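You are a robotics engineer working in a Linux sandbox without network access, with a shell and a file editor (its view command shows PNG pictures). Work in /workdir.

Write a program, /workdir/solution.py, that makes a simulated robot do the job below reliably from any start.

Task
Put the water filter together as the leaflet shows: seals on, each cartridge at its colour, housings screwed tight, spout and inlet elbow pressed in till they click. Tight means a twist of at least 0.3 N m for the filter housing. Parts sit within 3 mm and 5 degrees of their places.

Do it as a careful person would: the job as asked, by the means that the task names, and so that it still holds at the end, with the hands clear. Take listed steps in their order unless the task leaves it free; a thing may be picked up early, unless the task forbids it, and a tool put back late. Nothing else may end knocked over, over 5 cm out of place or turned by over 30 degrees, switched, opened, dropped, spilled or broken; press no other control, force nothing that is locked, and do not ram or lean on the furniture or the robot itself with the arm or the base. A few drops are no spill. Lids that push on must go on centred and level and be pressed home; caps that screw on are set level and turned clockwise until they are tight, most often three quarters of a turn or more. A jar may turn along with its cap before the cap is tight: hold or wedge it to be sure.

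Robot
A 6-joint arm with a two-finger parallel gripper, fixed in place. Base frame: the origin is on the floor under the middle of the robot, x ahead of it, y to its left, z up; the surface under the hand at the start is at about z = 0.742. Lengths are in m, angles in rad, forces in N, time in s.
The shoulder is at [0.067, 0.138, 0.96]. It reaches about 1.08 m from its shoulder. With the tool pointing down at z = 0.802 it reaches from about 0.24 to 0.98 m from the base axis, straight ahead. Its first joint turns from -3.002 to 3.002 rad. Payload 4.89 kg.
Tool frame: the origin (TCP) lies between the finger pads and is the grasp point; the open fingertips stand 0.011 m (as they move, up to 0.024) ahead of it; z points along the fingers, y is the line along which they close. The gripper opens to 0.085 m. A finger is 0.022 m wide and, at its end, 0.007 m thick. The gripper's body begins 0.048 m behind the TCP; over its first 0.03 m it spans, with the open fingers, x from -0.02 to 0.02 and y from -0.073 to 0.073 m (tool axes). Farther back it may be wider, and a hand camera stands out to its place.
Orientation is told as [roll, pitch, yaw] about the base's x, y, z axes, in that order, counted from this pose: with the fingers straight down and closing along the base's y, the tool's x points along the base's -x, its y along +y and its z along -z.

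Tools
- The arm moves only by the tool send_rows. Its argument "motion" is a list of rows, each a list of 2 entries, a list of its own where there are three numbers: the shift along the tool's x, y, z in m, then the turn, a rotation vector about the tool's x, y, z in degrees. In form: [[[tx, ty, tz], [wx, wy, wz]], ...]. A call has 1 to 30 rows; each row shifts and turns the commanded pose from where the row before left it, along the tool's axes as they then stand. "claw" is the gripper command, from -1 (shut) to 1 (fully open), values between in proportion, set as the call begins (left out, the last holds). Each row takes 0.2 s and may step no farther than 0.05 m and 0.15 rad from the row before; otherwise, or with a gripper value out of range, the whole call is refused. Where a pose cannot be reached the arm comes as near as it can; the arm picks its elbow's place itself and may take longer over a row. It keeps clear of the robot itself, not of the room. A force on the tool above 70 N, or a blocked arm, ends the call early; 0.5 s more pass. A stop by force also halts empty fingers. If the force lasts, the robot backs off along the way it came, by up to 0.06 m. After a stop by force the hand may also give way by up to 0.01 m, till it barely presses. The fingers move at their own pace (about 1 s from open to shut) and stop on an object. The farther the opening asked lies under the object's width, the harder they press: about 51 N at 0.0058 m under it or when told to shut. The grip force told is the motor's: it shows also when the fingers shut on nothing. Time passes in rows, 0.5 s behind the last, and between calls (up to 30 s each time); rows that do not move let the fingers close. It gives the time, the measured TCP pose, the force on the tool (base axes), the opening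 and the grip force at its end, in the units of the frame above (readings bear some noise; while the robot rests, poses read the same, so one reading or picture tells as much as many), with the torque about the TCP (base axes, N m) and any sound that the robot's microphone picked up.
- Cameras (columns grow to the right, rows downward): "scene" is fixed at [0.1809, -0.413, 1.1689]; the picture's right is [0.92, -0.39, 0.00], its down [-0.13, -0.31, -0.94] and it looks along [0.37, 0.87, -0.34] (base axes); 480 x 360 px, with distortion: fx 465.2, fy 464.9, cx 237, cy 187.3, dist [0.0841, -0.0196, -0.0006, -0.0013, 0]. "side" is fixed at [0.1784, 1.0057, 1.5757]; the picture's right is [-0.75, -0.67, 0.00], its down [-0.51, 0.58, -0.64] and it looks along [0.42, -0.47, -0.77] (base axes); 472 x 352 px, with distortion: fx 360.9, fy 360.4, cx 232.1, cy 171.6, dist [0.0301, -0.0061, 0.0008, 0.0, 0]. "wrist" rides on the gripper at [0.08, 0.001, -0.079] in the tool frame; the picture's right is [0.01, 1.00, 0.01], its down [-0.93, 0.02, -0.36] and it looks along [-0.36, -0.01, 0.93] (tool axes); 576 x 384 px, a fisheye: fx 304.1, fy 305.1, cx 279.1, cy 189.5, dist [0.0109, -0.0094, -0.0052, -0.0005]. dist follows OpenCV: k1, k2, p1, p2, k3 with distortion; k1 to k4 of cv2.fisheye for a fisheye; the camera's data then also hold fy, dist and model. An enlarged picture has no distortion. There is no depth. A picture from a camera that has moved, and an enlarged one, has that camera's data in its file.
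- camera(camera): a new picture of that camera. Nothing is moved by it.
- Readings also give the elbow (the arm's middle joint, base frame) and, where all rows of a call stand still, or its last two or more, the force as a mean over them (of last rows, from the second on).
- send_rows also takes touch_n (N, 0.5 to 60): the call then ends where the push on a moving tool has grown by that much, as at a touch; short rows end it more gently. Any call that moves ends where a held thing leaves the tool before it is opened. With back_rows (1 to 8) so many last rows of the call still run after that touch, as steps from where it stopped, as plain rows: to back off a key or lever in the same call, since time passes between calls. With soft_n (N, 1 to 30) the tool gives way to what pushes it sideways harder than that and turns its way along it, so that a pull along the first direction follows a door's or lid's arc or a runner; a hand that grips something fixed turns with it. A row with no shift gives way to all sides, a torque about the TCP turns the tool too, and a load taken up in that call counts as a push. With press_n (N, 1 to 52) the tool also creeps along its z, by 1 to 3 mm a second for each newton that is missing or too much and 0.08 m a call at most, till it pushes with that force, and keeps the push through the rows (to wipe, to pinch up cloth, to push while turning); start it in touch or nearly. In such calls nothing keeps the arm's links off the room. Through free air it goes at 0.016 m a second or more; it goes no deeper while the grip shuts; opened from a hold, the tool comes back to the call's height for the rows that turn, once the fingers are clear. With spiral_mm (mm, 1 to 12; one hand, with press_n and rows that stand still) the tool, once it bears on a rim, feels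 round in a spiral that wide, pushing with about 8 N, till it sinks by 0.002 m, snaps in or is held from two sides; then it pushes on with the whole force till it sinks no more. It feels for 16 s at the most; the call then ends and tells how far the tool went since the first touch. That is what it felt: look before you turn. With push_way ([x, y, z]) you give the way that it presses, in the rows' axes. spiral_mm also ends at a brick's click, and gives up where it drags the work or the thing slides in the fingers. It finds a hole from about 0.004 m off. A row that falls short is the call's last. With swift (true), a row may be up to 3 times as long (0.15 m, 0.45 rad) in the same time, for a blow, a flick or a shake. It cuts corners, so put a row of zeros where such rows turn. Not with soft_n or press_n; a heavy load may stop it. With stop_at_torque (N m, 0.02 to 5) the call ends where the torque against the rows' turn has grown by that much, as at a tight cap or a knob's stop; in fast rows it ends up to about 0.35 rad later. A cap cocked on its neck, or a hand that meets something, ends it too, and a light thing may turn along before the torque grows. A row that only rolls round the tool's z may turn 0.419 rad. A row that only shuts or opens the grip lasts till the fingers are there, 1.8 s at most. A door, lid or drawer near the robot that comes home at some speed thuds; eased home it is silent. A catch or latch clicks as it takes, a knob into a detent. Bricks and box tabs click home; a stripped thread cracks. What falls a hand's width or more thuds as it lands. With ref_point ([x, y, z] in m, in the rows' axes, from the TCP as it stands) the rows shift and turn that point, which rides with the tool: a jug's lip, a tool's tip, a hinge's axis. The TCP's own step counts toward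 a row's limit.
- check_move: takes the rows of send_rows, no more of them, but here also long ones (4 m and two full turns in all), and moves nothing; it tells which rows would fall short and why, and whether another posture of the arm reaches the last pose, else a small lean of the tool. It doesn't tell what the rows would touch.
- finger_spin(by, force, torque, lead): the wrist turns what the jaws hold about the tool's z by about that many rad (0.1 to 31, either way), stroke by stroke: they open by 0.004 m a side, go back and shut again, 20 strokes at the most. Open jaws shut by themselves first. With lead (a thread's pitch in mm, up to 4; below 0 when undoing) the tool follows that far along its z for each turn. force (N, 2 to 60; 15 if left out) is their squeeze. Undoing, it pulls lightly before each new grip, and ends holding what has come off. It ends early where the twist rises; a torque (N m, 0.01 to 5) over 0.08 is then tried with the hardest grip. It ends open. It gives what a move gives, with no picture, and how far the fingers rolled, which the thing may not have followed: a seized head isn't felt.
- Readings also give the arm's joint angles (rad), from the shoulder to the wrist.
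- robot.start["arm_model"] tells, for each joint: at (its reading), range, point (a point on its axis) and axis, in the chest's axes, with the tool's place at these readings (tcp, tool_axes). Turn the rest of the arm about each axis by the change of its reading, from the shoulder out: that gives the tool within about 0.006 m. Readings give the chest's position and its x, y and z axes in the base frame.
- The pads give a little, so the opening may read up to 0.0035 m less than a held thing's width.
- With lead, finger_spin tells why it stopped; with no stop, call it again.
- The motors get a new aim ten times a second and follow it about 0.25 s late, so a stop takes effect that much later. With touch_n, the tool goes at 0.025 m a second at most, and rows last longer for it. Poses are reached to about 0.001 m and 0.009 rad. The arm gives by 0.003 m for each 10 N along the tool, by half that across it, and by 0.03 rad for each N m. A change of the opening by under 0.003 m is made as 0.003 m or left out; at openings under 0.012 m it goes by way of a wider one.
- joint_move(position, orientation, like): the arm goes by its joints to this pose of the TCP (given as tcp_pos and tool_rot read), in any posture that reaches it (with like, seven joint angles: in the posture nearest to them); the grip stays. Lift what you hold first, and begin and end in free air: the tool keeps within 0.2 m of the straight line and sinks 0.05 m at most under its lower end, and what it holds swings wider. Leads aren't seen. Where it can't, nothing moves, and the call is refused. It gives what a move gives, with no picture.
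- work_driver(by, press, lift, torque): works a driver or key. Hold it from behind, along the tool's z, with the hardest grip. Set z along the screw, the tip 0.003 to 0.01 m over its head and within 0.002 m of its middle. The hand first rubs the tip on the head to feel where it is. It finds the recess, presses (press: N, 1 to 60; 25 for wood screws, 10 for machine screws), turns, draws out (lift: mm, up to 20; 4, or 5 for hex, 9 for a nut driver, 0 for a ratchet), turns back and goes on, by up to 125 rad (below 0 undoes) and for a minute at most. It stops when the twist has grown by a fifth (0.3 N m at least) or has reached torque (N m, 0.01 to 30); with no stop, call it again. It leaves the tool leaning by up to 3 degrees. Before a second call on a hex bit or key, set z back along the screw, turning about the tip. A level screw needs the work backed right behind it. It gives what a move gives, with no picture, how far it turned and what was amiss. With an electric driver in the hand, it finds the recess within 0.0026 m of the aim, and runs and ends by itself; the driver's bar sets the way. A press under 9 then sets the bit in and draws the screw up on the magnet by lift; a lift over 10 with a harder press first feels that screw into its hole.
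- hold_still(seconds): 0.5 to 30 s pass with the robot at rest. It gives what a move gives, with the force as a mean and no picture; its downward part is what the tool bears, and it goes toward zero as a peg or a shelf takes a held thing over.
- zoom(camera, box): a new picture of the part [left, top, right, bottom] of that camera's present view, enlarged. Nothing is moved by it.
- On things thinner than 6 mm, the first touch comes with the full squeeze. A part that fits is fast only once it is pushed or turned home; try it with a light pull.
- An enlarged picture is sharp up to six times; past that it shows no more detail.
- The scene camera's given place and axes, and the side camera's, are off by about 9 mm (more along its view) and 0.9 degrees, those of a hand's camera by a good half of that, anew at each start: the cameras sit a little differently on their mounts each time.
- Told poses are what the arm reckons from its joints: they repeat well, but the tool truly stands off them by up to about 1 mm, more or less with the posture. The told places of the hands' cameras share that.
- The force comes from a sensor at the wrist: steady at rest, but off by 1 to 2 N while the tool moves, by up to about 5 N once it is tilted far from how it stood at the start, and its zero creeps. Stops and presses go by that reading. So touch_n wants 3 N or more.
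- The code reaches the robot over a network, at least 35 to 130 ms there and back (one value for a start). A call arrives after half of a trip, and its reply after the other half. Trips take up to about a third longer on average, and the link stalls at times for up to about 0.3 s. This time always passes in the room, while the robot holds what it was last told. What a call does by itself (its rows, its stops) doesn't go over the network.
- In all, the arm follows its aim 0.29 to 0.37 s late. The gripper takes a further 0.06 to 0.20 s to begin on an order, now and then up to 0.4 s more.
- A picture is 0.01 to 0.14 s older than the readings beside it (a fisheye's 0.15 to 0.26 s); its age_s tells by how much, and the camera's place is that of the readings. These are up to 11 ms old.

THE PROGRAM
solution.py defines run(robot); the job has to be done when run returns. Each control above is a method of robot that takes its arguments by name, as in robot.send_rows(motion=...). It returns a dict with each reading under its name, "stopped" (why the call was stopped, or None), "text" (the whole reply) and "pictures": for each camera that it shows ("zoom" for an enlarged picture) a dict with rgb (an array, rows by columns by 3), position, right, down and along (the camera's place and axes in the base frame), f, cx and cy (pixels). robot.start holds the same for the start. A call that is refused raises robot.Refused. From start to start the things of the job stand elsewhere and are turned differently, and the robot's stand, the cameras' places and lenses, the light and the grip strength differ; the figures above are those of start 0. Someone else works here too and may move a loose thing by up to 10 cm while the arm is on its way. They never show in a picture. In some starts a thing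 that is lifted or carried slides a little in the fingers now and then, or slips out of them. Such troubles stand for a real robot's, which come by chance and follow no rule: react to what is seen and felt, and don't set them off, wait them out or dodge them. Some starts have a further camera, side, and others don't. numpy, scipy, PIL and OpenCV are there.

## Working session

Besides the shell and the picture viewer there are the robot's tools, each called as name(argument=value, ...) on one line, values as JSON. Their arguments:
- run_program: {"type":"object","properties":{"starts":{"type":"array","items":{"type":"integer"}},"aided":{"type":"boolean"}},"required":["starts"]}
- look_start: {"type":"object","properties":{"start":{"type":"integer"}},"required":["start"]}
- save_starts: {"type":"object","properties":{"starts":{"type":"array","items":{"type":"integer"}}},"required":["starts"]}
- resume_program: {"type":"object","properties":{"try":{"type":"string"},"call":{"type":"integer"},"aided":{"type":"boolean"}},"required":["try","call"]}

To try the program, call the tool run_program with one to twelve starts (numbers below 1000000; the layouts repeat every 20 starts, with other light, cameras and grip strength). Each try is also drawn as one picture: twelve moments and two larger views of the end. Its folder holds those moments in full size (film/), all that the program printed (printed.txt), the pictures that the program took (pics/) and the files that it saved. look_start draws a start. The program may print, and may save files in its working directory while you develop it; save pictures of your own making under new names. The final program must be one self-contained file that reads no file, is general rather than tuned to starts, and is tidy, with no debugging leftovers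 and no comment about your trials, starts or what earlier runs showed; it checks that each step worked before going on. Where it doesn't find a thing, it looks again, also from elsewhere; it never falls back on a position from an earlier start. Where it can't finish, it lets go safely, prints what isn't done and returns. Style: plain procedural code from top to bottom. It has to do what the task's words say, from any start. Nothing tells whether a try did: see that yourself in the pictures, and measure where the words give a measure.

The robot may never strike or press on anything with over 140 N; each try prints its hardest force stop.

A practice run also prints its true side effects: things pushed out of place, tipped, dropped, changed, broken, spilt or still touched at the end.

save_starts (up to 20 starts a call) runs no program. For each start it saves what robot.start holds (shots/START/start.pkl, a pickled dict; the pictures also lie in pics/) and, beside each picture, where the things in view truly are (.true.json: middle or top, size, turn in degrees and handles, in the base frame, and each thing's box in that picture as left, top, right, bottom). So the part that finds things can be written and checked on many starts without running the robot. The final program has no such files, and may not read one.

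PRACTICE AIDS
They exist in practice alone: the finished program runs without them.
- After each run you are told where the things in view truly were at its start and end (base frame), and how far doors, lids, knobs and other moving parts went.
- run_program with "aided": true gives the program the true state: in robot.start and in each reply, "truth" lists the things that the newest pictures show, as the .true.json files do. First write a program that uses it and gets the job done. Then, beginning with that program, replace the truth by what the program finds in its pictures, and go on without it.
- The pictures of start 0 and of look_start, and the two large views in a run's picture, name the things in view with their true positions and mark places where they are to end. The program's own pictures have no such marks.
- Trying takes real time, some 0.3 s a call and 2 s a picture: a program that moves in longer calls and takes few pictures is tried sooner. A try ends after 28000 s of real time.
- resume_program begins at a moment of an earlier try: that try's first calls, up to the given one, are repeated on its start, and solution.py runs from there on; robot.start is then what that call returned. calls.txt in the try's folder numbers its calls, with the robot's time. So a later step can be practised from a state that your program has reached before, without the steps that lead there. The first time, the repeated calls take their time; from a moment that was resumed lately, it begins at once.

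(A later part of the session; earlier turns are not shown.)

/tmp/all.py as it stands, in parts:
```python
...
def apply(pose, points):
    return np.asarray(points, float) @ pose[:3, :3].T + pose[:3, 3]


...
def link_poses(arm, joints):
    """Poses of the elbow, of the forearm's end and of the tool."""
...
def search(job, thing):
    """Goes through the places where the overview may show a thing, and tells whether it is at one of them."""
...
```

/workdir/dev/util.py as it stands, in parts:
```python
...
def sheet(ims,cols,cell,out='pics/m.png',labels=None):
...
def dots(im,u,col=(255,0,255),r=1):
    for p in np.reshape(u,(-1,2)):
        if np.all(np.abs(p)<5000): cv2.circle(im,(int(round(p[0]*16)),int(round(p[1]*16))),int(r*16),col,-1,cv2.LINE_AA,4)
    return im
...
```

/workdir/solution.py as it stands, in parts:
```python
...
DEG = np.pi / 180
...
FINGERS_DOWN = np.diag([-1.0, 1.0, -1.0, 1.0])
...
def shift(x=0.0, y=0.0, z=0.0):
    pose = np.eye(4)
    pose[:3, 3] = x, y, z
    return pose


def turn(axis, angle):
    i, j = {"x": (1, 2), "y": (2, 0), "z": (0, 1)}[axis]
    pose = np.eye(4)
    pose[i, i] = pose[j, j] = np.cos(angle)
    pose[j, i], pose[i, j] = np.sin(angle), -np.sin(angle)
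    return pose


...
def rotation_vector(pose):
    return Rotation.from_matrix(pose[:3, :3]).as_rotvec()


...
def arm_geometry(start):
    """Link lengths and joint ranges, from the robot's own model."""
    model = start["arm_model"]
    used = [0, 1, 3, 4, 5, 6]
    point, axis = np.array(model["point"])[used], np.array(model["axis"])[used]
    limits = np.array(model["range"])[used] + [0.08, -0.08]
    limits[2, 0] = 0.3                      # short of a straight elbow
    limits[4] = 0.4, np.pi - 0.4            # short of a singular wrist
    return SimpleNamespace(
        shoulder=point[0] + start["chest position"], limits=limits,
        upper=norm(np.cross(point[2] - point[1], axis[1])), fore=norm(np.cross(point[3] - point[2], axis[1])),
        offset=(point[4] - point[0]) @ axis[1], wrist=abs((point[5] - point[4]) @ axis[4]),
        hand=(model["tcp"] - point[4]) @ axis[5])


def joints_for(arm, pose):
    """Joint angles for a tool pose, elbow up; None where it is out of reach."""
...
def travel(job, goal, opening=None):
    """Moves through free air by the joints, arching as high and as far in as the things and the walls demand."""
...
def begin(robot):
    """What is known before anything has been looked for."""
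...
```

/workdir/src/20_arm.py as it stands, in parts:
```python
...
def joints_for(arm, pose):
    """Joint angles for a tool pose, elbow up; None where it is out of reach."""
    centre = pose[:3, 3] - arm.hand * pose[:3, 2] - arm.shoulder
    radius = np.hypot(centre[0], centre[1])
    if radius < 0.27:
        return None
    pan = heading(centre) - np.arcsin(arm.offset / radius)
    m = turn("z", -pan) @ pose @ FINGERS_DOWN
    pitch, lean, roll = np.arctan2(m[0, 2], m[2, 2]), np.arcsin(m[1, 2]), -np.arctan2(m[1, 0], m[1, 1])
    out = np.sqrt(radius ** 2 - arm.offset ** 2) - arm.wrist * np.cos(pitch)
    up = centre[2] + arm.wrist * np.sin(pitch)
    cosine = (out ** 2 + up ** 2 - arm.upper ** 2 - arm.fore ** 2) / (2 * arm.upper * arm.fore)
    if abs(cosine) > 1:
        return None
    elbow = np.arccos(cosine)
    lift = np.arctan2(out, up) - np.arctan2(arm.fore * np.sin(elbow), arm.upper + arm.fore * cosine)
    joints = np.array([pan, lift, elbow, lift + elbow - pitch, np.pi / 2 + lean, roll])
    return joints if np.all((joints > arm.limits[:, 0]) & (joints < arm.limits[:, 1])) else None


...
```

View /workdir/pics/m.png

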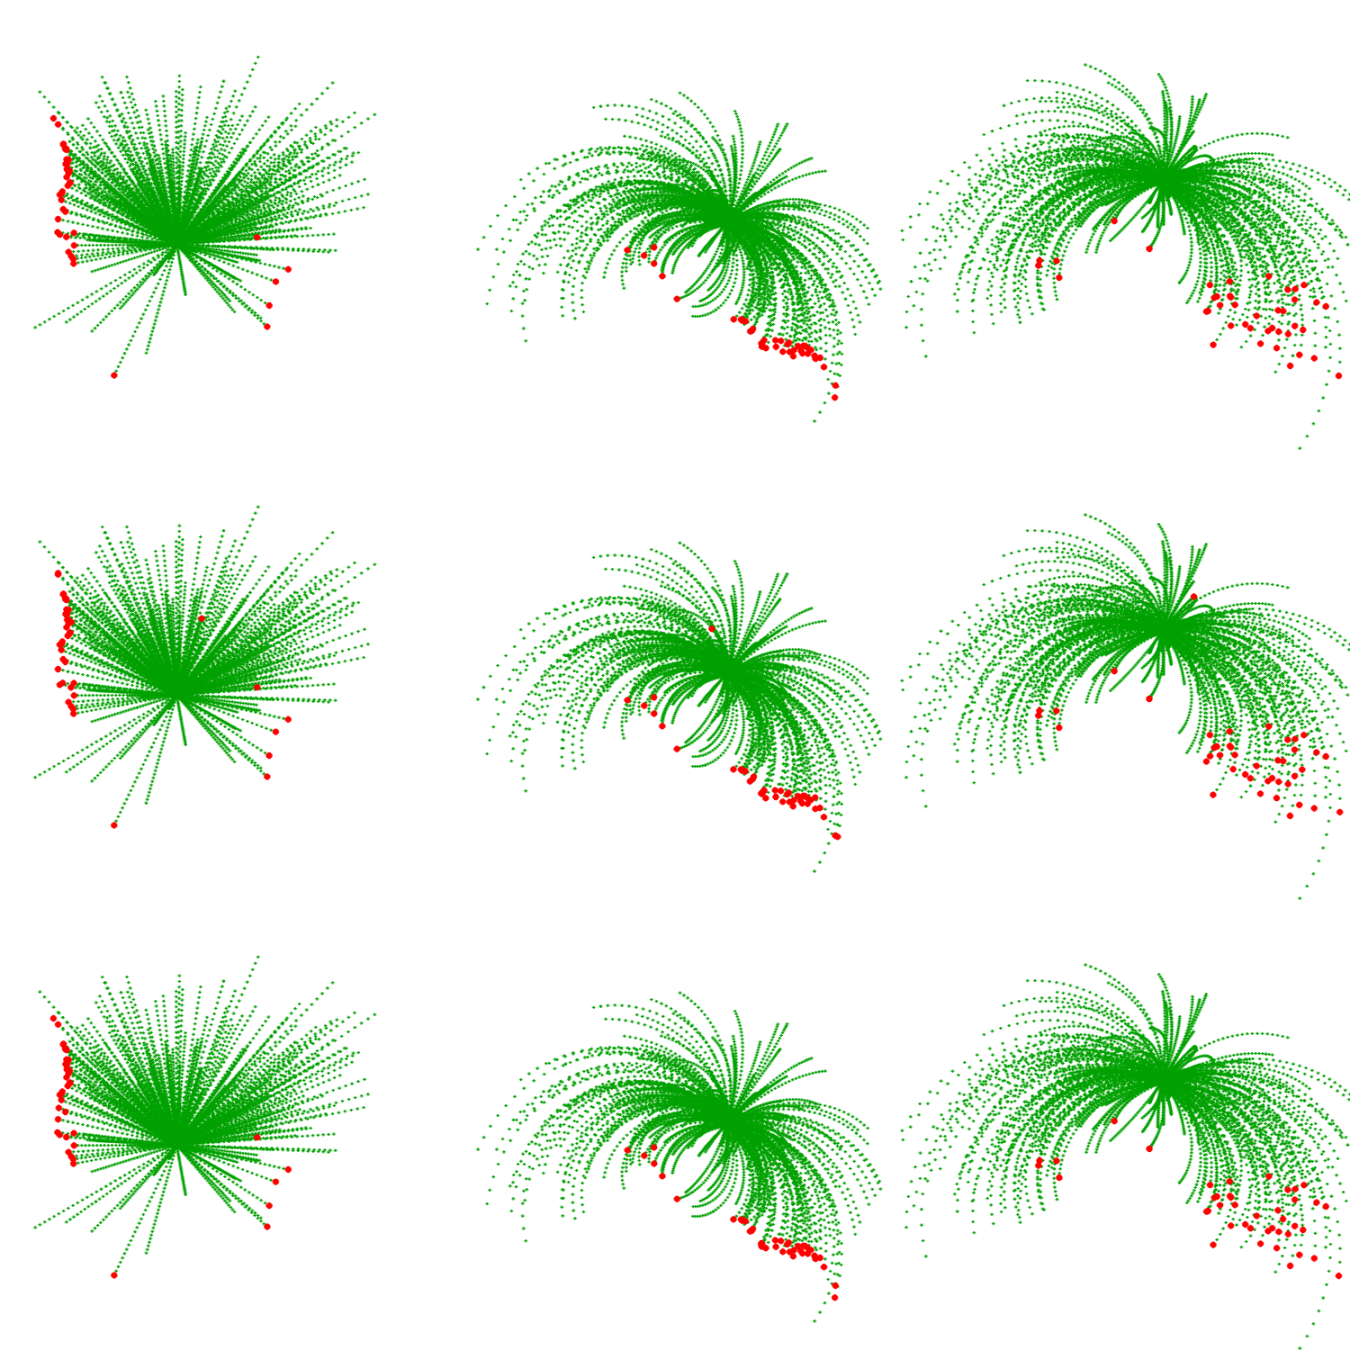

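```bash
cd /workdir; cat > /tmp/a.py <<'E'
exec(open('dev/lib.py').read())
import re
np.set_printoptions(precision=2,suppress=True,linewidth=200)
out,arm,cam=pickle.load(open(f'runs/028_start127/rays.pkl','rb')); R=[]
for Q,t in out:
    m=re.search(r'\(row (\d+): ([^;]*)',t); n=int(m.group(1)) if m else 30
    if m or Q[n][0]<-2.0:
        e,w,T=link_poses(arm,Q[n]); R.append((bool(m),Q[n][0]>-1.9,w[1,3],str(Q[n])+' e'+str(e[:3,3])+' w'+str(w[:3,3])+' t'+str(T[:3,3])))
for r in sorted(R): print(int(r[0]),r[3])
E
python /tmp/a.py
```

```text
0 [-2.05  0.83  1.34  2.17  1.35  2.66] e[-0.09 -0.28  1.25] w[-0.24 -0.57  1.03] t[-0.12 -0.74  0.79]
0 [-2.29  0.99  1.15  2.49  2.1  -0.86] e[-0.17 -0.27  1.19] w[-0.39 -0.52  0.98] t[-0.49 -0.65  0.82]
0 [-2.35 -0.76  2.56  1.73  1.5   2.95] e[0.26 0.21 1.27] w[-0.   -0.06  1.18] t[ 0.05 -0.23  0.93]
1 [-2.07  0.75  1.02  1.56  1.55 -0.79] e[-0.08 -0.25  1.27] w[-0.26 -0.59  1.19] t[-0.16 -0.7   0.94]
1 [-2.12  0.79  0.69  1.61  1.41 -0.03] e[-0.1  -0.26  1.26] w[-0.3  -0.59  1.29] t[-0.22 -0.79  1.07]
1 [-2.    0.6   1.35  1.27  1.66  2.45] e[-0.04 -0.22  1.31] w[-0.19 -0.55  1.16] t[-0.06 -0.53  0.91]
1 [-1.96  0.45  1.08  1.11  1.71 -0.67] e[-0.01 -0.17  1.34] w[-0.16 -0.54  1.36] t[-0.06 -0.57  1.1 ]
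1 [-1.97  0.45  1.39  1.47  1.1   1.01] e[-0.01 -0.17  1.34] w[-0.16 -0.52  1.23] t[ 0.06 -0.63  1.  ]
1 [-1.96  0.42  1.36  1.76  1.53  1.47] e[-0.   -0.16  1.35] w[-0.15 -0.52  1.27] t[-0.05 -0.66  1.03]
1 [-1.93  0.41  1.52  1.87  1.6  -0.82] e[ 0.   -0.16  1.35] w[-0.13 -0.5   1.21] t[-0.04 -0.63  0.97]
1 [-1.93  0.4   1.59  2.41  1.15 -0.24] e[ 0.   -0.16  1.35] w[-0.12 -0.49  1.19] t[ 0.03 -0.74  1.03]
1 [-1.96  0.49  1.65  2.28  1.03  1.19] e[-0.02 -0.18  1.34] w[-0.14 -0.49  1.12] t[ 0.05 -0.71  0.93]
1 [-1.92  0.31  1.5   1.19  1.02 -1.21] e[ 0.02 -0.12  1.36] w[-0.11 -0.48  1.27] t[ 0.14 -0.53  1.04]
1 [-1.92  0.32  1.58  1.92  1.78 -1.09] e[ 0.01 -0.13  1.36] w[-0.11 -0.47  1.24] t[-0.07 -0.6   1.  ]
1 [-1.97  0.56  1.77  2.57  2.1   2.25] e[-0.03 -0.21  1.32] w[-0.14 -0.47  1.05] t[-0.19 -0.61  0.87]
1 [-1.96  0.36  1.66  1.74  1.02 -0.58] e[ 0.   -0.14  1.36] w[-0.13 -0.46  1.19] t[ 0.1  -0.6   0.96]
1 [-1.94  0.49  1.83  2.78  1.98 -1.75] e[-0.01 -0.19  1.34] w[-0.11 -0.45  1.07] t[-0.15 -0.64  0.92]
1 [-1.98  0.57  1.89  2.5   1.9  -0.08] e[-0.03 -0.21  1.32] w[-0.13 -0.44  1.01] t[-0.12 -0.56  0.79]
1 [-2.02  0.24  1.53  1.57  1.54 -0.64] e[ 0.02 -0.09  1.37] w[-0.15 -0.44  1.3 ] t[-0.05 -0.54  1.04]
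1 [-2.    0.6   1.93  1.56  2.24 -0.38] e[-0.04 -0.22  1.31] w[-0.13 -0.42  0.99] t[-0.11 -0.33  0.8 ]
1 [-1.94  0.39  1.92  2.2   2.04 -0.23] e[ 0.   -0.15  1.35] w[-0.1  -0.42  1.09] t[-0.1  -0.5   0.86]
1 [-1.95  0.41  1.95  2.64  0.84 -1.2 ] e[-0.   -0.16  1.35] w[-0.11 -0.42  1.07] t[ 0.11 -0.66  0.93]
1 [-2.03  0.19  1.77  0.96  1.51  1.57] e[ 0.02 -0.07  1.38] w[-0.13 -0.4   1.23] t[ 0.07 -0.33  1.01]
1 [-1.95  0.29  1.99  1.99  1.81  1.53] e[ 0.01 -0.11  1.37] w[-0.09 -0.39  1.11] t[-0.03 -0.44  0.86]
1 [-2.01  0.25  1.99  1.52  1.59 -1.05] e[ 0.01 -0.1   1.37] w[-0.12 -0.37  1.13] t[ 0.04 -0.35  0.88]
1 [-1.96  0.56  2.12  3.07  0.95  1.67] e[-0.03 -0.21  1.32] w[-0.09 -0.37  0.97] t[ 0.1  -0.63  0.82]
1 [-2.07  0.05  1.92  1.2   1.7   1.49] e[ 0.05 -0.02  1.38] w[-0.12 -0.34  1.23] t[ 0.01 -0.3   0.99]
1 [-2.    0.12  2.11  2.66  1.27  1.07] e[ 0.04 -0.05  1.38] w[-0.09 -0.33  1.14] t[ 0.02 -0.58  0.97]
1 [-2.05  0.23  2.17  2.4   1.65  0.02] e[ 0.02 -0.09  1.37] w[-0.1  -0.32  1.08] t[-0.05 -0.46  0.84]
1 [-2.07 -0.05  1.79  1.05  1.67 -1.78] e[0.07 0.02 1.38] w[-0.12 -0.32  1.32] t[ 0.02 -0.31  1.07]
1 [-2.04 -0.07  1.8   1.28  1.36 -2.  ] e[0.07 0.03 1.38] w[-0.1  -0.32  1.32] t[ 0.07 -0.39  1.06]
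1 [-1.94 -0.2   1.86  1.14  1.46  0.15] e[0.09 0.08 1.38] w[-0.05 -0.29  1.34] t[ 0.11 -0.31  1.08]
1 [-1.96 -0.09  2.17  2.05  1.89 -1.87] e[0.07 0.03 1.38] w[-0.06 -0.28  1.19] t[-0.04 -0.39  0.96]
1 [-1.98  0.1   2.32  3.17  1.36 -0.61] e[ 0.04 -0.04  1.38] w[-0.06 -0.28  1.09] t[ 0.02 -0.57  0.98]
1 [-1.9  -0.23  2.4   2.12  1.63 -0.01] e[0.09 0.09 1.37] w[-0.01 -0.22  1.15] t[ 0.07 -0.34  0.91]
1 [-1.88 -0.28  1.94  1.75  1.71  0.83] e[0.1  0.11 1.37] w[-0.02 -0.26  1.33] t[ 0.04 -0.41  1.1 ]
1 [-1.87 -0.06  2.38  2.34  1.6   0.16] e[0.07 0.02 1.38] w[-0.02 -0.25  1.12] t[ 0.07 -0.39  0.88]
1 [-1.88 -0.25  2.2   1.9   1.38 -1.89] e[0.09 0.1  1.37] w[-0.02 -0.25  1.23] t[ 0.13 -0.39  0.98]
1 [-1.87 -0.15  2.35  2.89  1.78  0.42] e[0.08 0.06 1.38] w[-0.01 -0.24  1.15] t[-0.   -0.49  1.03]
1 [-1.37 -1.11  2.51  1.48  1.44  2.05] e[-0.01  0.37  1.15] w[ 0.06 -0.01  1.21] t[ 0.25 -0.09  0.98]
1 [ 0.52 -0.75  2.46  1.68  1.4  -0.06] e[-0.19 -0.14  1.27] w[0.15 0.05 1.22] t[0.14 0.25 0.97]
1 [ 0.54 -0.59  2.12  1.52  1.52 -1.73] e[-0.14 -0.12  1.31] w[0.19 0.08 1.33] t[0.2  0.26 1.09]
1 [ 0.39 -0.09  2.55  2.29  2.59  0.68] e[ 0.03 -0.01  1.38] w[0.25 0.08 1.08] t[0.35 0.04 0.94]
1 [ 0.62 -0.42  2.32  1.91  1.4  -0.42] e[-0.08 -0.1   1.35] w[0.22 0.12 1.22] t[0.2  0.32 0.98]
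1 [ 0.78 -0.33  1.98  1.49  1.53  2.17] e[-0.04 -0.1   1.36] w[0.24 0.18 1.33] t[0.18 0.32 1.08]
```

```bash
cd /workdir; cat src/*.py > solution.py; cat >> solution.py <<'E'
import re,pickle
def run(robot):
    job=begin(robot); rng=np.random.default_rng(1); out=[]
    travel(job,shift(*job.arm.shoulder[:2],1.1)@turn('z',-.8)@shift(.45)@FINGERS_DOWN)
    def ray(a,b):
        Q=np.vstack([np.linspace(job.joints,a,4)[:3],np.linspace(a,b,28)]); P=[link_poses(job.arm,x)[2] for x in Q]; S=[inv(a)@b for a,b in zip(P,P[1:])]
        t=robot.check_move(motion=[[s[:3,3].tolist(),(rotation_vector(s)/DEG).tolist()] for s in S])['text']; out.append((Q,t))
        m=re.search(r'\(row (\d+): ([^;]*)',t); return Q[int(m.group(1))][0] if m else 0
    q0=np.array([-1.7,.4,1.8,2.2,1.57,0])
    for j,V in ((1,np.arange(-.3,1.0,.15)),(2,np.arange(.8,2.5,.2)),(3,np.arange(1.2,3.3,.3)),(4,np.arange(.6,2.6,.3)),(5,np.arange(-2.5,3,1))):
        R=[]
        for v in V:
            a=q0.copy(); a[j]=v; b=a.copy(); b[0]=-2.3; R.append('%.2f:%.2f'%(v,ray(a,b)))
        print(j,*R)
    while len(out)<500:
        pose=shift(*job.arm.shoulder[:2],rng.uniform(.76,1.1))@shift(rng.uniform(.3,.95))@turn('z',rng.uniform(0,6.3))@turn('y',rng.uniform(0,1.1))@turn('z',rng.uniform(0,6.3))@FINGERS_DOWN
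        a=joints_for(job.arm,pose)
        if a is None: continue
        if len(out)<250: a[0]=-1.7; b=a.copy(); b[0]=-2.3
        else:
            pose[:2,3]=job.arm.shoulder[:2]+pose[:2,2]*job.arm.hand
            a,b=(joints_for(job.arm,shift(r)@pose) for r in (.46,.19))
            if a is None or b is None: continue
            a[0]=b[0]=rng.uniform(-1.8,1.4)
        ray(a,b)
    pickle.dump((out,job.arm,None),open('rays.pkl','wb'))
E
sed -i 's/if radius < 0.27:/if radius < 0.17:/; s/    limits\[2, 0\] = 0.3 /    limits[2] = 0.3, 3.14 /' solution.py; python -c "
import pickle;print(pickle.load(open('shots/0/start.pkl','rb'))['arm_model']['range'])"
```

```text
[[-2.96706, 2.96706], [-1.65806, 1.95477], [0.0, 0.0], [0.03491, 2.86234], [-1.15192, 4.76475], [-2.96706, 2.96706], [-3.05433, 3.05433]]
```

run_program(starts=[130], aided=true)

```text
start 130: the program ran to its end; ended at 39 s after 501 calls; force stops 0; side effects: none; picture: runs/029_start130/film.png
truly, at the start (base frame, m): 
truly, at the end (base frame, m): filter base middle [0.393, 0.194, 0.777], turned 101.0 degrees; housing seal middle [0.657, 0.38, 0.768], turned -85.0 degrees; white filter cartridge middle [0.525, 0.375, 0.795], turned -38.0 degrees; housing seal middle [0.663, 0.302, 0.768], turned -85.0 degrees; blue filter cartridge middle [0.349, 0.442, 0.795], turned -131.0 degrees; housing seal middle [0.669, 0.224, 0.768], turned -85.0 degrees; black filter cartridge middle [0.401, 0.678, 0.795], turned 50.0 degrees; filter housing middle [0.364, -0.044, 0.775], turned -150.0 degrees; filter housing middle [0.618, -0.106, 0.775], turned 46.0 degrees; filter housing middle [0.508, -0.056, 0.775], turned -20.0 degrees; filter spout middle [0.573, 0.167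, 0.758], turned 80.0 degrees; inlet elbow middle [0.618, 0.452, 0.758], turned 45.0 degrees
1 -0.30:-1.86 -0.15:-1.94 0.00:-2.01 0.15:-2.01 0.30:-1.92 0.45:-1.92 0.60:-1.99 0.75:-2.10 0.90:0.00
2 0.80:-1.92 1.00:-1.92 1.20:-1.92 1.40:-1.92 1.60:-1.92 1.80:-1.90 2.00:-1.90 2.20:-1.90 2.40:-1.92
3 1.20:-1.92 1.50:-1.92 1.80:-1.92 2.10:-1.92 2.40:-1.92 2.70:-1.90 3.00:-1.90
4 0.60:-1.92 0.90:-1.90 1.20:-1.92 1.50:-1.92 1.80:-1.92 2.10:-1.90 2.40:-1.92
5 -2.50:-1.92 -1.50:-1.92 -0.50:-1.92 0.50:-1.92 1.50:-1.92 2.50:-1.90
```

```bash
cd /workdir; cat > dev/t_rays.py <<'E'
exec(open('dev/lib.py').read())
import re,collections
np.set_printoptions(precision=2,suppress=True,linewidth=200)
ims=[];B=[];F=[];C=collections.Counter()
for f in glob.glob('runs/*/rays.pkl'):
    out,arm,cam=pickle.load(open(f,'rb'))
    for Q,t in out:
        m=re.search(r'\(row (\d+): ([^;]*)',t); n=int(m.group(1)) if m else 31; C[m.group(2) if m else 'ok']+=1
        F+=list(Q[:n])
        if m: B.append(Q[n])
print(C)
def rad(q): T=link_poses(arm,q)[2]; return norm((T[:3,3]-arm.hand*T[:3,2]-arm.shoulder)[:2])
for f in (lambda q:(400+160*q[0],400-280*q[1]),lambda q:(400+160*q[0],800-1000*rad(q))):
    im=np.full((800,800,3),255,np.uint8); im[::100]=200; im[:,::80]=200; dots(im,np.array([f(q) for q in F]),(0,160,0),1); dots(im,np.array([f(q) for q in B]),(255,0,0),3); ims.append(im)
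sheet(ims,2,800)
for q in sorted([q for q in B if q[0]>-1.8],key=lambda q:q[0])[::3]: print(q,'%.2f'%rad(q))
E
python dev/t_rays.py
```

```text
Counter({'ok': 725, "the arm would meet the robot's body": 555})
[-1.76  0.1   2.79  3.38  2.13 -1.33] 0.27
[-1.7  -1.    2.59  1.54  1.49  0.64] 0.19
[-1.7   0.1   3.01  3.63  0.82  2.94] 0.19
[-1.7   0.49  2.22  1.73  1.76 -0.13] 0.44
[-1.67  0.83  2.78  3.95  1.66  0.97] 0.27
[-1.58 -0.94  2.77  1.85  0.89  1.28] 0.19
[-1.54  0.8   2.75  4.25  1.75 -0.44] 0.26
[-1.48 -0.77  2.21  0.67  1.96 -1.99] 0.21
[-1.44  0.82  2.56  3.    2.39 -2.22] 0.34
[-1.37 -1.11  2.51  1.48  1.44  2.05] 0.17
[-1.35 -0.73  2.33  1.09  1.23 -2.86] 0.24
[-1.32 -0.35  2.78  2.36  1.28 -0.12] 0.25
[-1.28 -0.62  2.77  2.76  1.07  0.05] 0.21
[-1.24  0.65  2.79  3.65  1.72 -0.07] 0.27
[-1.22 -0.39  2.25  0.78  1.54  0.32] 0.29
[-1.17 -0.71  2.79  2.37  1.83 -1.46] 0.21
[-1.13 -0.78  2.55  1.27  1.06 -0.21] 0.22
[-1.04 -1.    2.62  1.64  1.88 -1.9 ] 0.19
[-0.96  0.28  2.79  3.63  0.81 -1.99] 0.27
[-0.93 -0.76  2.78  2.05  1.44 -0.63] 0.21
[-0.86 -0.68  2.22  0.61  1.22 -0.05] 0.23
[-0.84 -0.03  2.5   1.43  1.86  1.18] 0.31
[-0.82  0.27  2.81  3.92  1.14  0.24] 0.25
[-0.75 -0.99  2.67  1.63  1.64 -2.76] 0.19
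[-0.7   0.05  2.8   2.05  0.98 -0.35] 0.25
[-0.66 -0.98  2.71  1.75  1.64  0.79] 0.19
[-0.63 -0.7   2.42  0.92  1.2   1.56] 0.23
[-0.6  -0.22  2.8   3.13  1.33  1.27] 0.24
[-0.53 -0.98  2.44  1.31  1.58 -0.51] 0.19
[-0.47 -1.    2.62  1.61  1.62 -0.76] 0.19
[-0.39 -0.46  2.4   1.32  1.74  1.73] 0.29
[-0.33 -0.25  2.8   2.67  0.91 -0.98] 0.25
[-0.29  0.42  1.88  2.93  2.65  1.59] 0.56
[-0.23 -0.59  2.78  2.01  1.42 -1.85] 0.23
[-0.19  0.31  2.31  2.97  2.57 -2.34] 0.44
[-0.17 -0.57  2.66  1.52  1.02 -1.94] 0.24
[-0.15 -0.22  2.8   2.28  2.03 -0.33] 0.25
[-0.11 -0.81  2.78  2.12  1.45  0.86] 0.20
[-0.   -0.77  2.79  2.35  1.64  2.25] 0.20
[ 0.06 -0.53  2.4   1.39  1.52  1.57] 0.28
[ 0.11 -0.8   2.78  1.83  0.81 -2.66] 0.20
[ 0.2  -0.55  2.46  1.11  1.18 -0.59] 0.25
[ 0.23 -0.83  2.6   1.69  1.62 -1.72] 0.22
[ 0.27 -0.84  2.77  1.89  1.58 -2.11] 0.20
[ 0.3  -0.99  2.48  1.46  1.5  -1.04] 0.19
[ 0.35  0.25  2.8   3.59  1.83 -2.58] 0.26
[ 0.36 -0.34  2.79  2.49  1.43  2.55] 0.25
[ 0.39 -0.09  2.55  2.29  2.59  0.69] 0.33
[ 0.4  -0.23  2.79  2.64  0.56  1.94] 0.26
[ 0.43 -0.35  2.79  2.46  1.62  1.29] 0.25
[0.49 0.83 2.77 3.45 2.16 0.72] 0.27
[ 0.52 -0.75  2.46  1.68  1.4  -0.06] 0.24
[ 0.53 -0.53  2.48  2.12  1.18  1.79] 0.28
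[ 0.54 -0.59  2.12  1.52  1.52 -1.73] 0.29
[ 0.6   0.54  2.8   4.25  1.02 -2.42] 0.24
[ 0.62 -0.42  2.32  1.91  1.4  -0.42] 0.33
[ 0.68 -0.37  2.49  2.08  1.7   2.34] 0.31
[ 0.73 -0.34  2.15  2.44  1.5   0.18] 0.35
[ 0.76 -0.36  2.51  1.67  0.78 -1.19] 0.30
[ 0.77 -0.34  2.32  1.43  1.9  -1.8 ] 0.33
[ 0.77 -0.33  1.98  1.49  1.53  2.17] 0.38
[0.79 0.21 2.8  3.49 1.47 1.46] 0.26
[ 0.83  0.87  2.73  3.5   0.55 -1.79] 0.28
[ 0.85 -0.32  2.18  1.87  1.57 -0.15] 0.37
[ 0.9  -0.16  2.3   1.06  1.56  1.55] 0.34
[ 0.97 -0.31  2.01  1.96  1.54 -0.35] 0.38
[ 1.03  0.85  2.76  3.81  2.04 -0.87] 0.28
[ 1.07 -0.29  2.24  1.85  1.55  1.75] 0.37
[ 1.11 -0.05  2.81  2.75  1.58 -0.17] 0.26
[ 1.13  0.59  2.82  4.49  1.41 -0.78] 0.22
[ 1.17 -0.14  2.51  1.5   1.58  1.06] 0.31
[ 1.24  0.46  2.8   3.02  0.71 -1.99] 0.28
[ 1.25 -0.31  2.05  1.68  1.23 -0.03] 0.38
[ 1.29 -0.28  2.54  2.95  1.11  1.53] 0.29
[1.31 0.06 2.81 3.16 1.71 1.71] 0.26
[ 1.32 -0.27  2.67  2.44  1.58 -0.08] 0.29
[ 1.35 -0.08  2.81  3.37  1.89 -2.36] 0.24
```

View /workdir/pics/m.png

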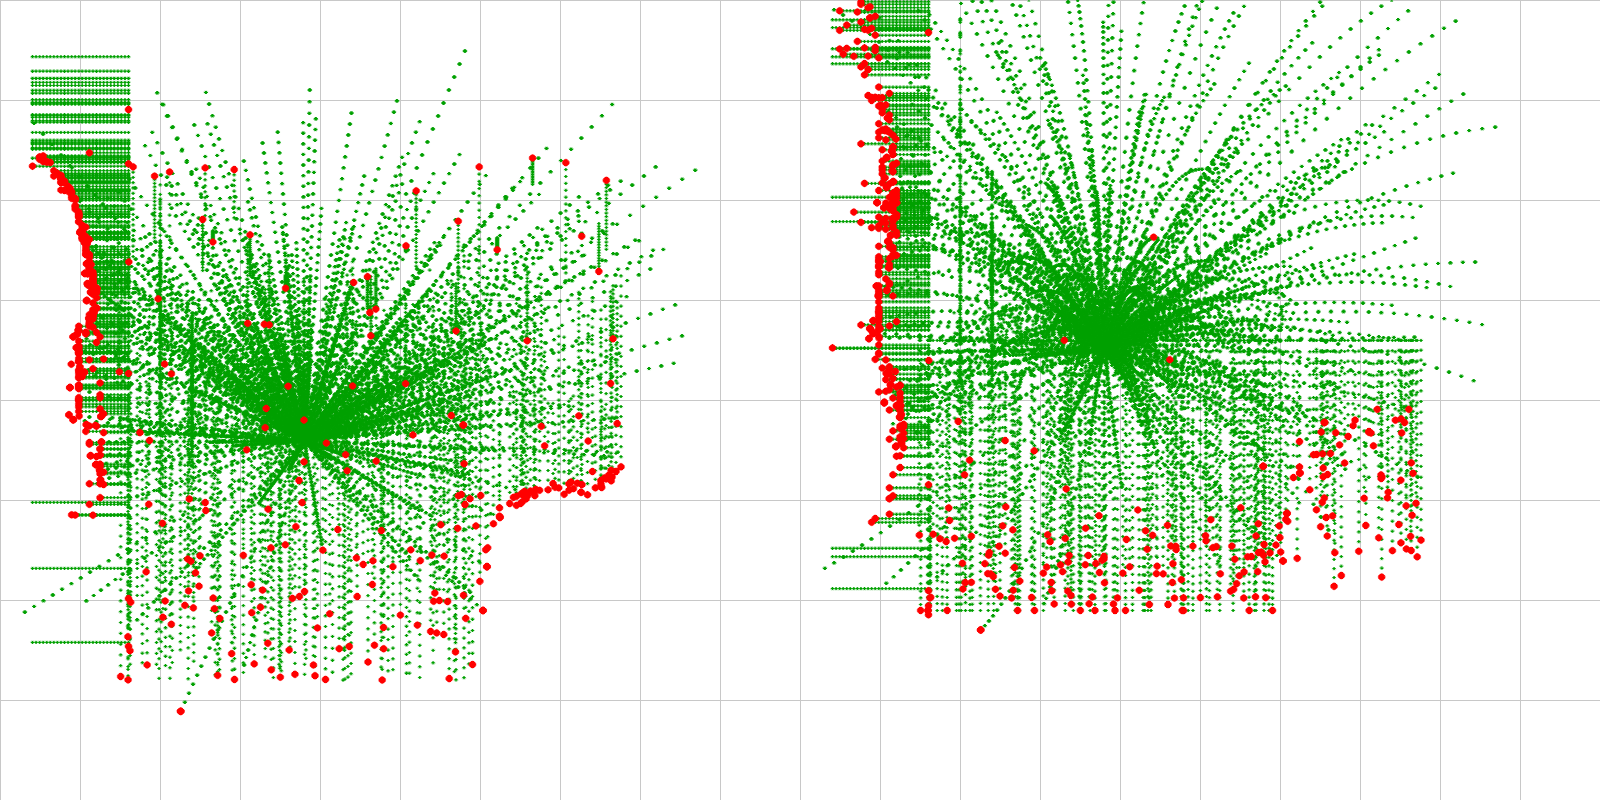

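```bash
cd /workdir
cat > /tmp/a.py <<'E'
exec(open('dev/t_rays.py').read().split('for f in (lambda')[0])
def ok(q):
    T=link_poses(arm,q)[2]; pan,lift=q[:2]
    return min(pan+1.86+.7*max(lift-.45,0),max(.45-pan,lift+.22),2.5-q[4],q[4]-.4,2.76-q[2],rad(q)-.22,(T[:2,3]-arm.shoulder[:2])@[np.cos(pan),np.sin(pan)]-.19)>0
print(np.mean([ok(q) for q in F]))
for q in B:
    if ok(q): T=link_poses(arm,q)[2]; print(q,'%.2f'%rad(q),apply(turn('z',-q[0]),T[:3,3]-arm.shoulder),'pitch %.2f'%(q[1]+q[2]-q[3]))
E
python /tmp/a.py
```

```text
Counter({'ok': 725, "the arm would meet the robot's body": 555})
0.939385775862069
[-2.07  0.75  1.02  1.56  1.55 -0.79] 0.78 [ 0.72  0.14 -0.02] pitch 0.22
[-2.07  0.76  0.74  1.61  1.41 -0.04] 0.79 [0.81 0.17 0.11] pitch -0.11
[-2.07  0.75  1.02  1.56  1.55 -0.79] 0.78 [ 0.72  0.14 -0.02] pitch 0.21
[-1.86 -0.3   1.8   2.2   1.57  0.  ] 0.37 [0.5  0.13 0.31] pitch -0.70
[-1.86  0.15  2.56  2.55  0.7   1.58] 0.35 [ 0.3   0.32 -0.1 ] pitch 0.16
[-1.97  0.62  2.36  3.68  1.8   0.53] 0.41 [ 0.54  0.08 -0.16] pitch -0.70
[-1.86 -0.26  2.22  2.2   1.67 -1.76] 0.38 [0.41 0.11 0.05] pitch -0.24
[-2.08  0.76  1.18  1.86  1.95  1.53] 0.77 [ 0.74  0.04 -0.07] pitch 0.09
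[-1.94  0.58  2.38  3.83  1.49 -0.98] 0.39 [ 0.55  0.15 -0.11] pitch -0.88
[-2.06  0.73  1.48  1.75  1.97  1.68] 0.70 [ 0.59  0.04 -0.16] pitch 0.46
[-2.06  0.75  1.15  1.85  1.46  1.54] 0.77 [ 0.75  0.16 -0.06] pitch 0.04
[-2.03  0.72  0.83  1.54  1.57 -2.75] 0.78 [0.77 0.13 0.09] pitch 0.01
[-1.86 -0.05  2.43  2.18  1.25  0.77] 0.37 [ 0.3   0.21 -0.1 ] pitch 0.19
[-2.03  0.72  1.14  1.63  0.62  2.8 ] 0.77 [0.72 0.33 0.05] pitch 0.24
[-1.7   0.85  2.55  4.24  2.12  1.47] 0.32 [ 0.44  0.01 -0.16] pitch -0.85
[-1.94  0.88  2.37  4.29  1.82 -1.02] 0.36 [ 0.54  0.07 -0.16] pitch -1.03
[-1.86 -0.11  2.41  2.72  2.05 -0.18] 0.36 [0.43 0.02 0.01] pitch -0.43
[-2.01  0.67  1.84  2.4   0.71 -1.98] 0.61 [ 0.58  0.32 -0.15] pitch 0.11
[-2.03  0.72  1.25  2.23  0.88  2.88] 0.75 [0.79 0.29 0.02] pitch -0.27
[-2.01  0.67  1.6   2.12  1.63 -0.53] 0.68 [ 0.63  0.12 -0.17] pitch 0.16
[-2.06  0.74  1.29  1.02  1.87  1.36] 0.70 [ 0.49  0.06 -0.07] pitch 1.01
[-1.57 -0.14  2.73  2.58  1.81 -0.62] 0.28 [ 0.24  0.08 -0.15] pitch 0.01
[-1.54  0.8   2.75  4.25  1.75 -0.44] 0.26 [ 0.38  0.09 -0.18] pitch -0.69
[-1.51  0.36  2.49  2.46  2.06 -1.34] 0.38 [ 0.27  0.02 -0.21] pitch 0.39
[-1.44  0.82  2.56  3.    2.39 -2.22] 0.34 [ 0.25 -0.04 -0.28] pitch 0.37
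[-1.04  0.82  2.5   3.92  0.95 -1.25] 0.35 [ 0.43  0.27 -0.2 ] pitch -0.59
[-1.22  0.83  2.48  3.87  0.92 -0.06] 0.36 [ 0.44  0.28 -0.21] pitch -0.56
[-1.7   0.49  2.22  1.73  1.76 -0.13] 0.44 [ 0.22  0.09 -0.2 ] pitch 0.99
[ 0.83  0.87  2.73  3.5   0.55 -1.79] 0.28 [ 0.24  0.34 -0.21] pitch 0.10
[-1.47  0.13  2.64  2.59  1.97 -2.39] 0.33 [ 0.26  0.04 -0.18] pitch 0.18
[-2.07  0.75  1.02  1.56  1.55 -0.79] 0.78 [ 0.72  0.14 -0.02] pitch 0.22
```

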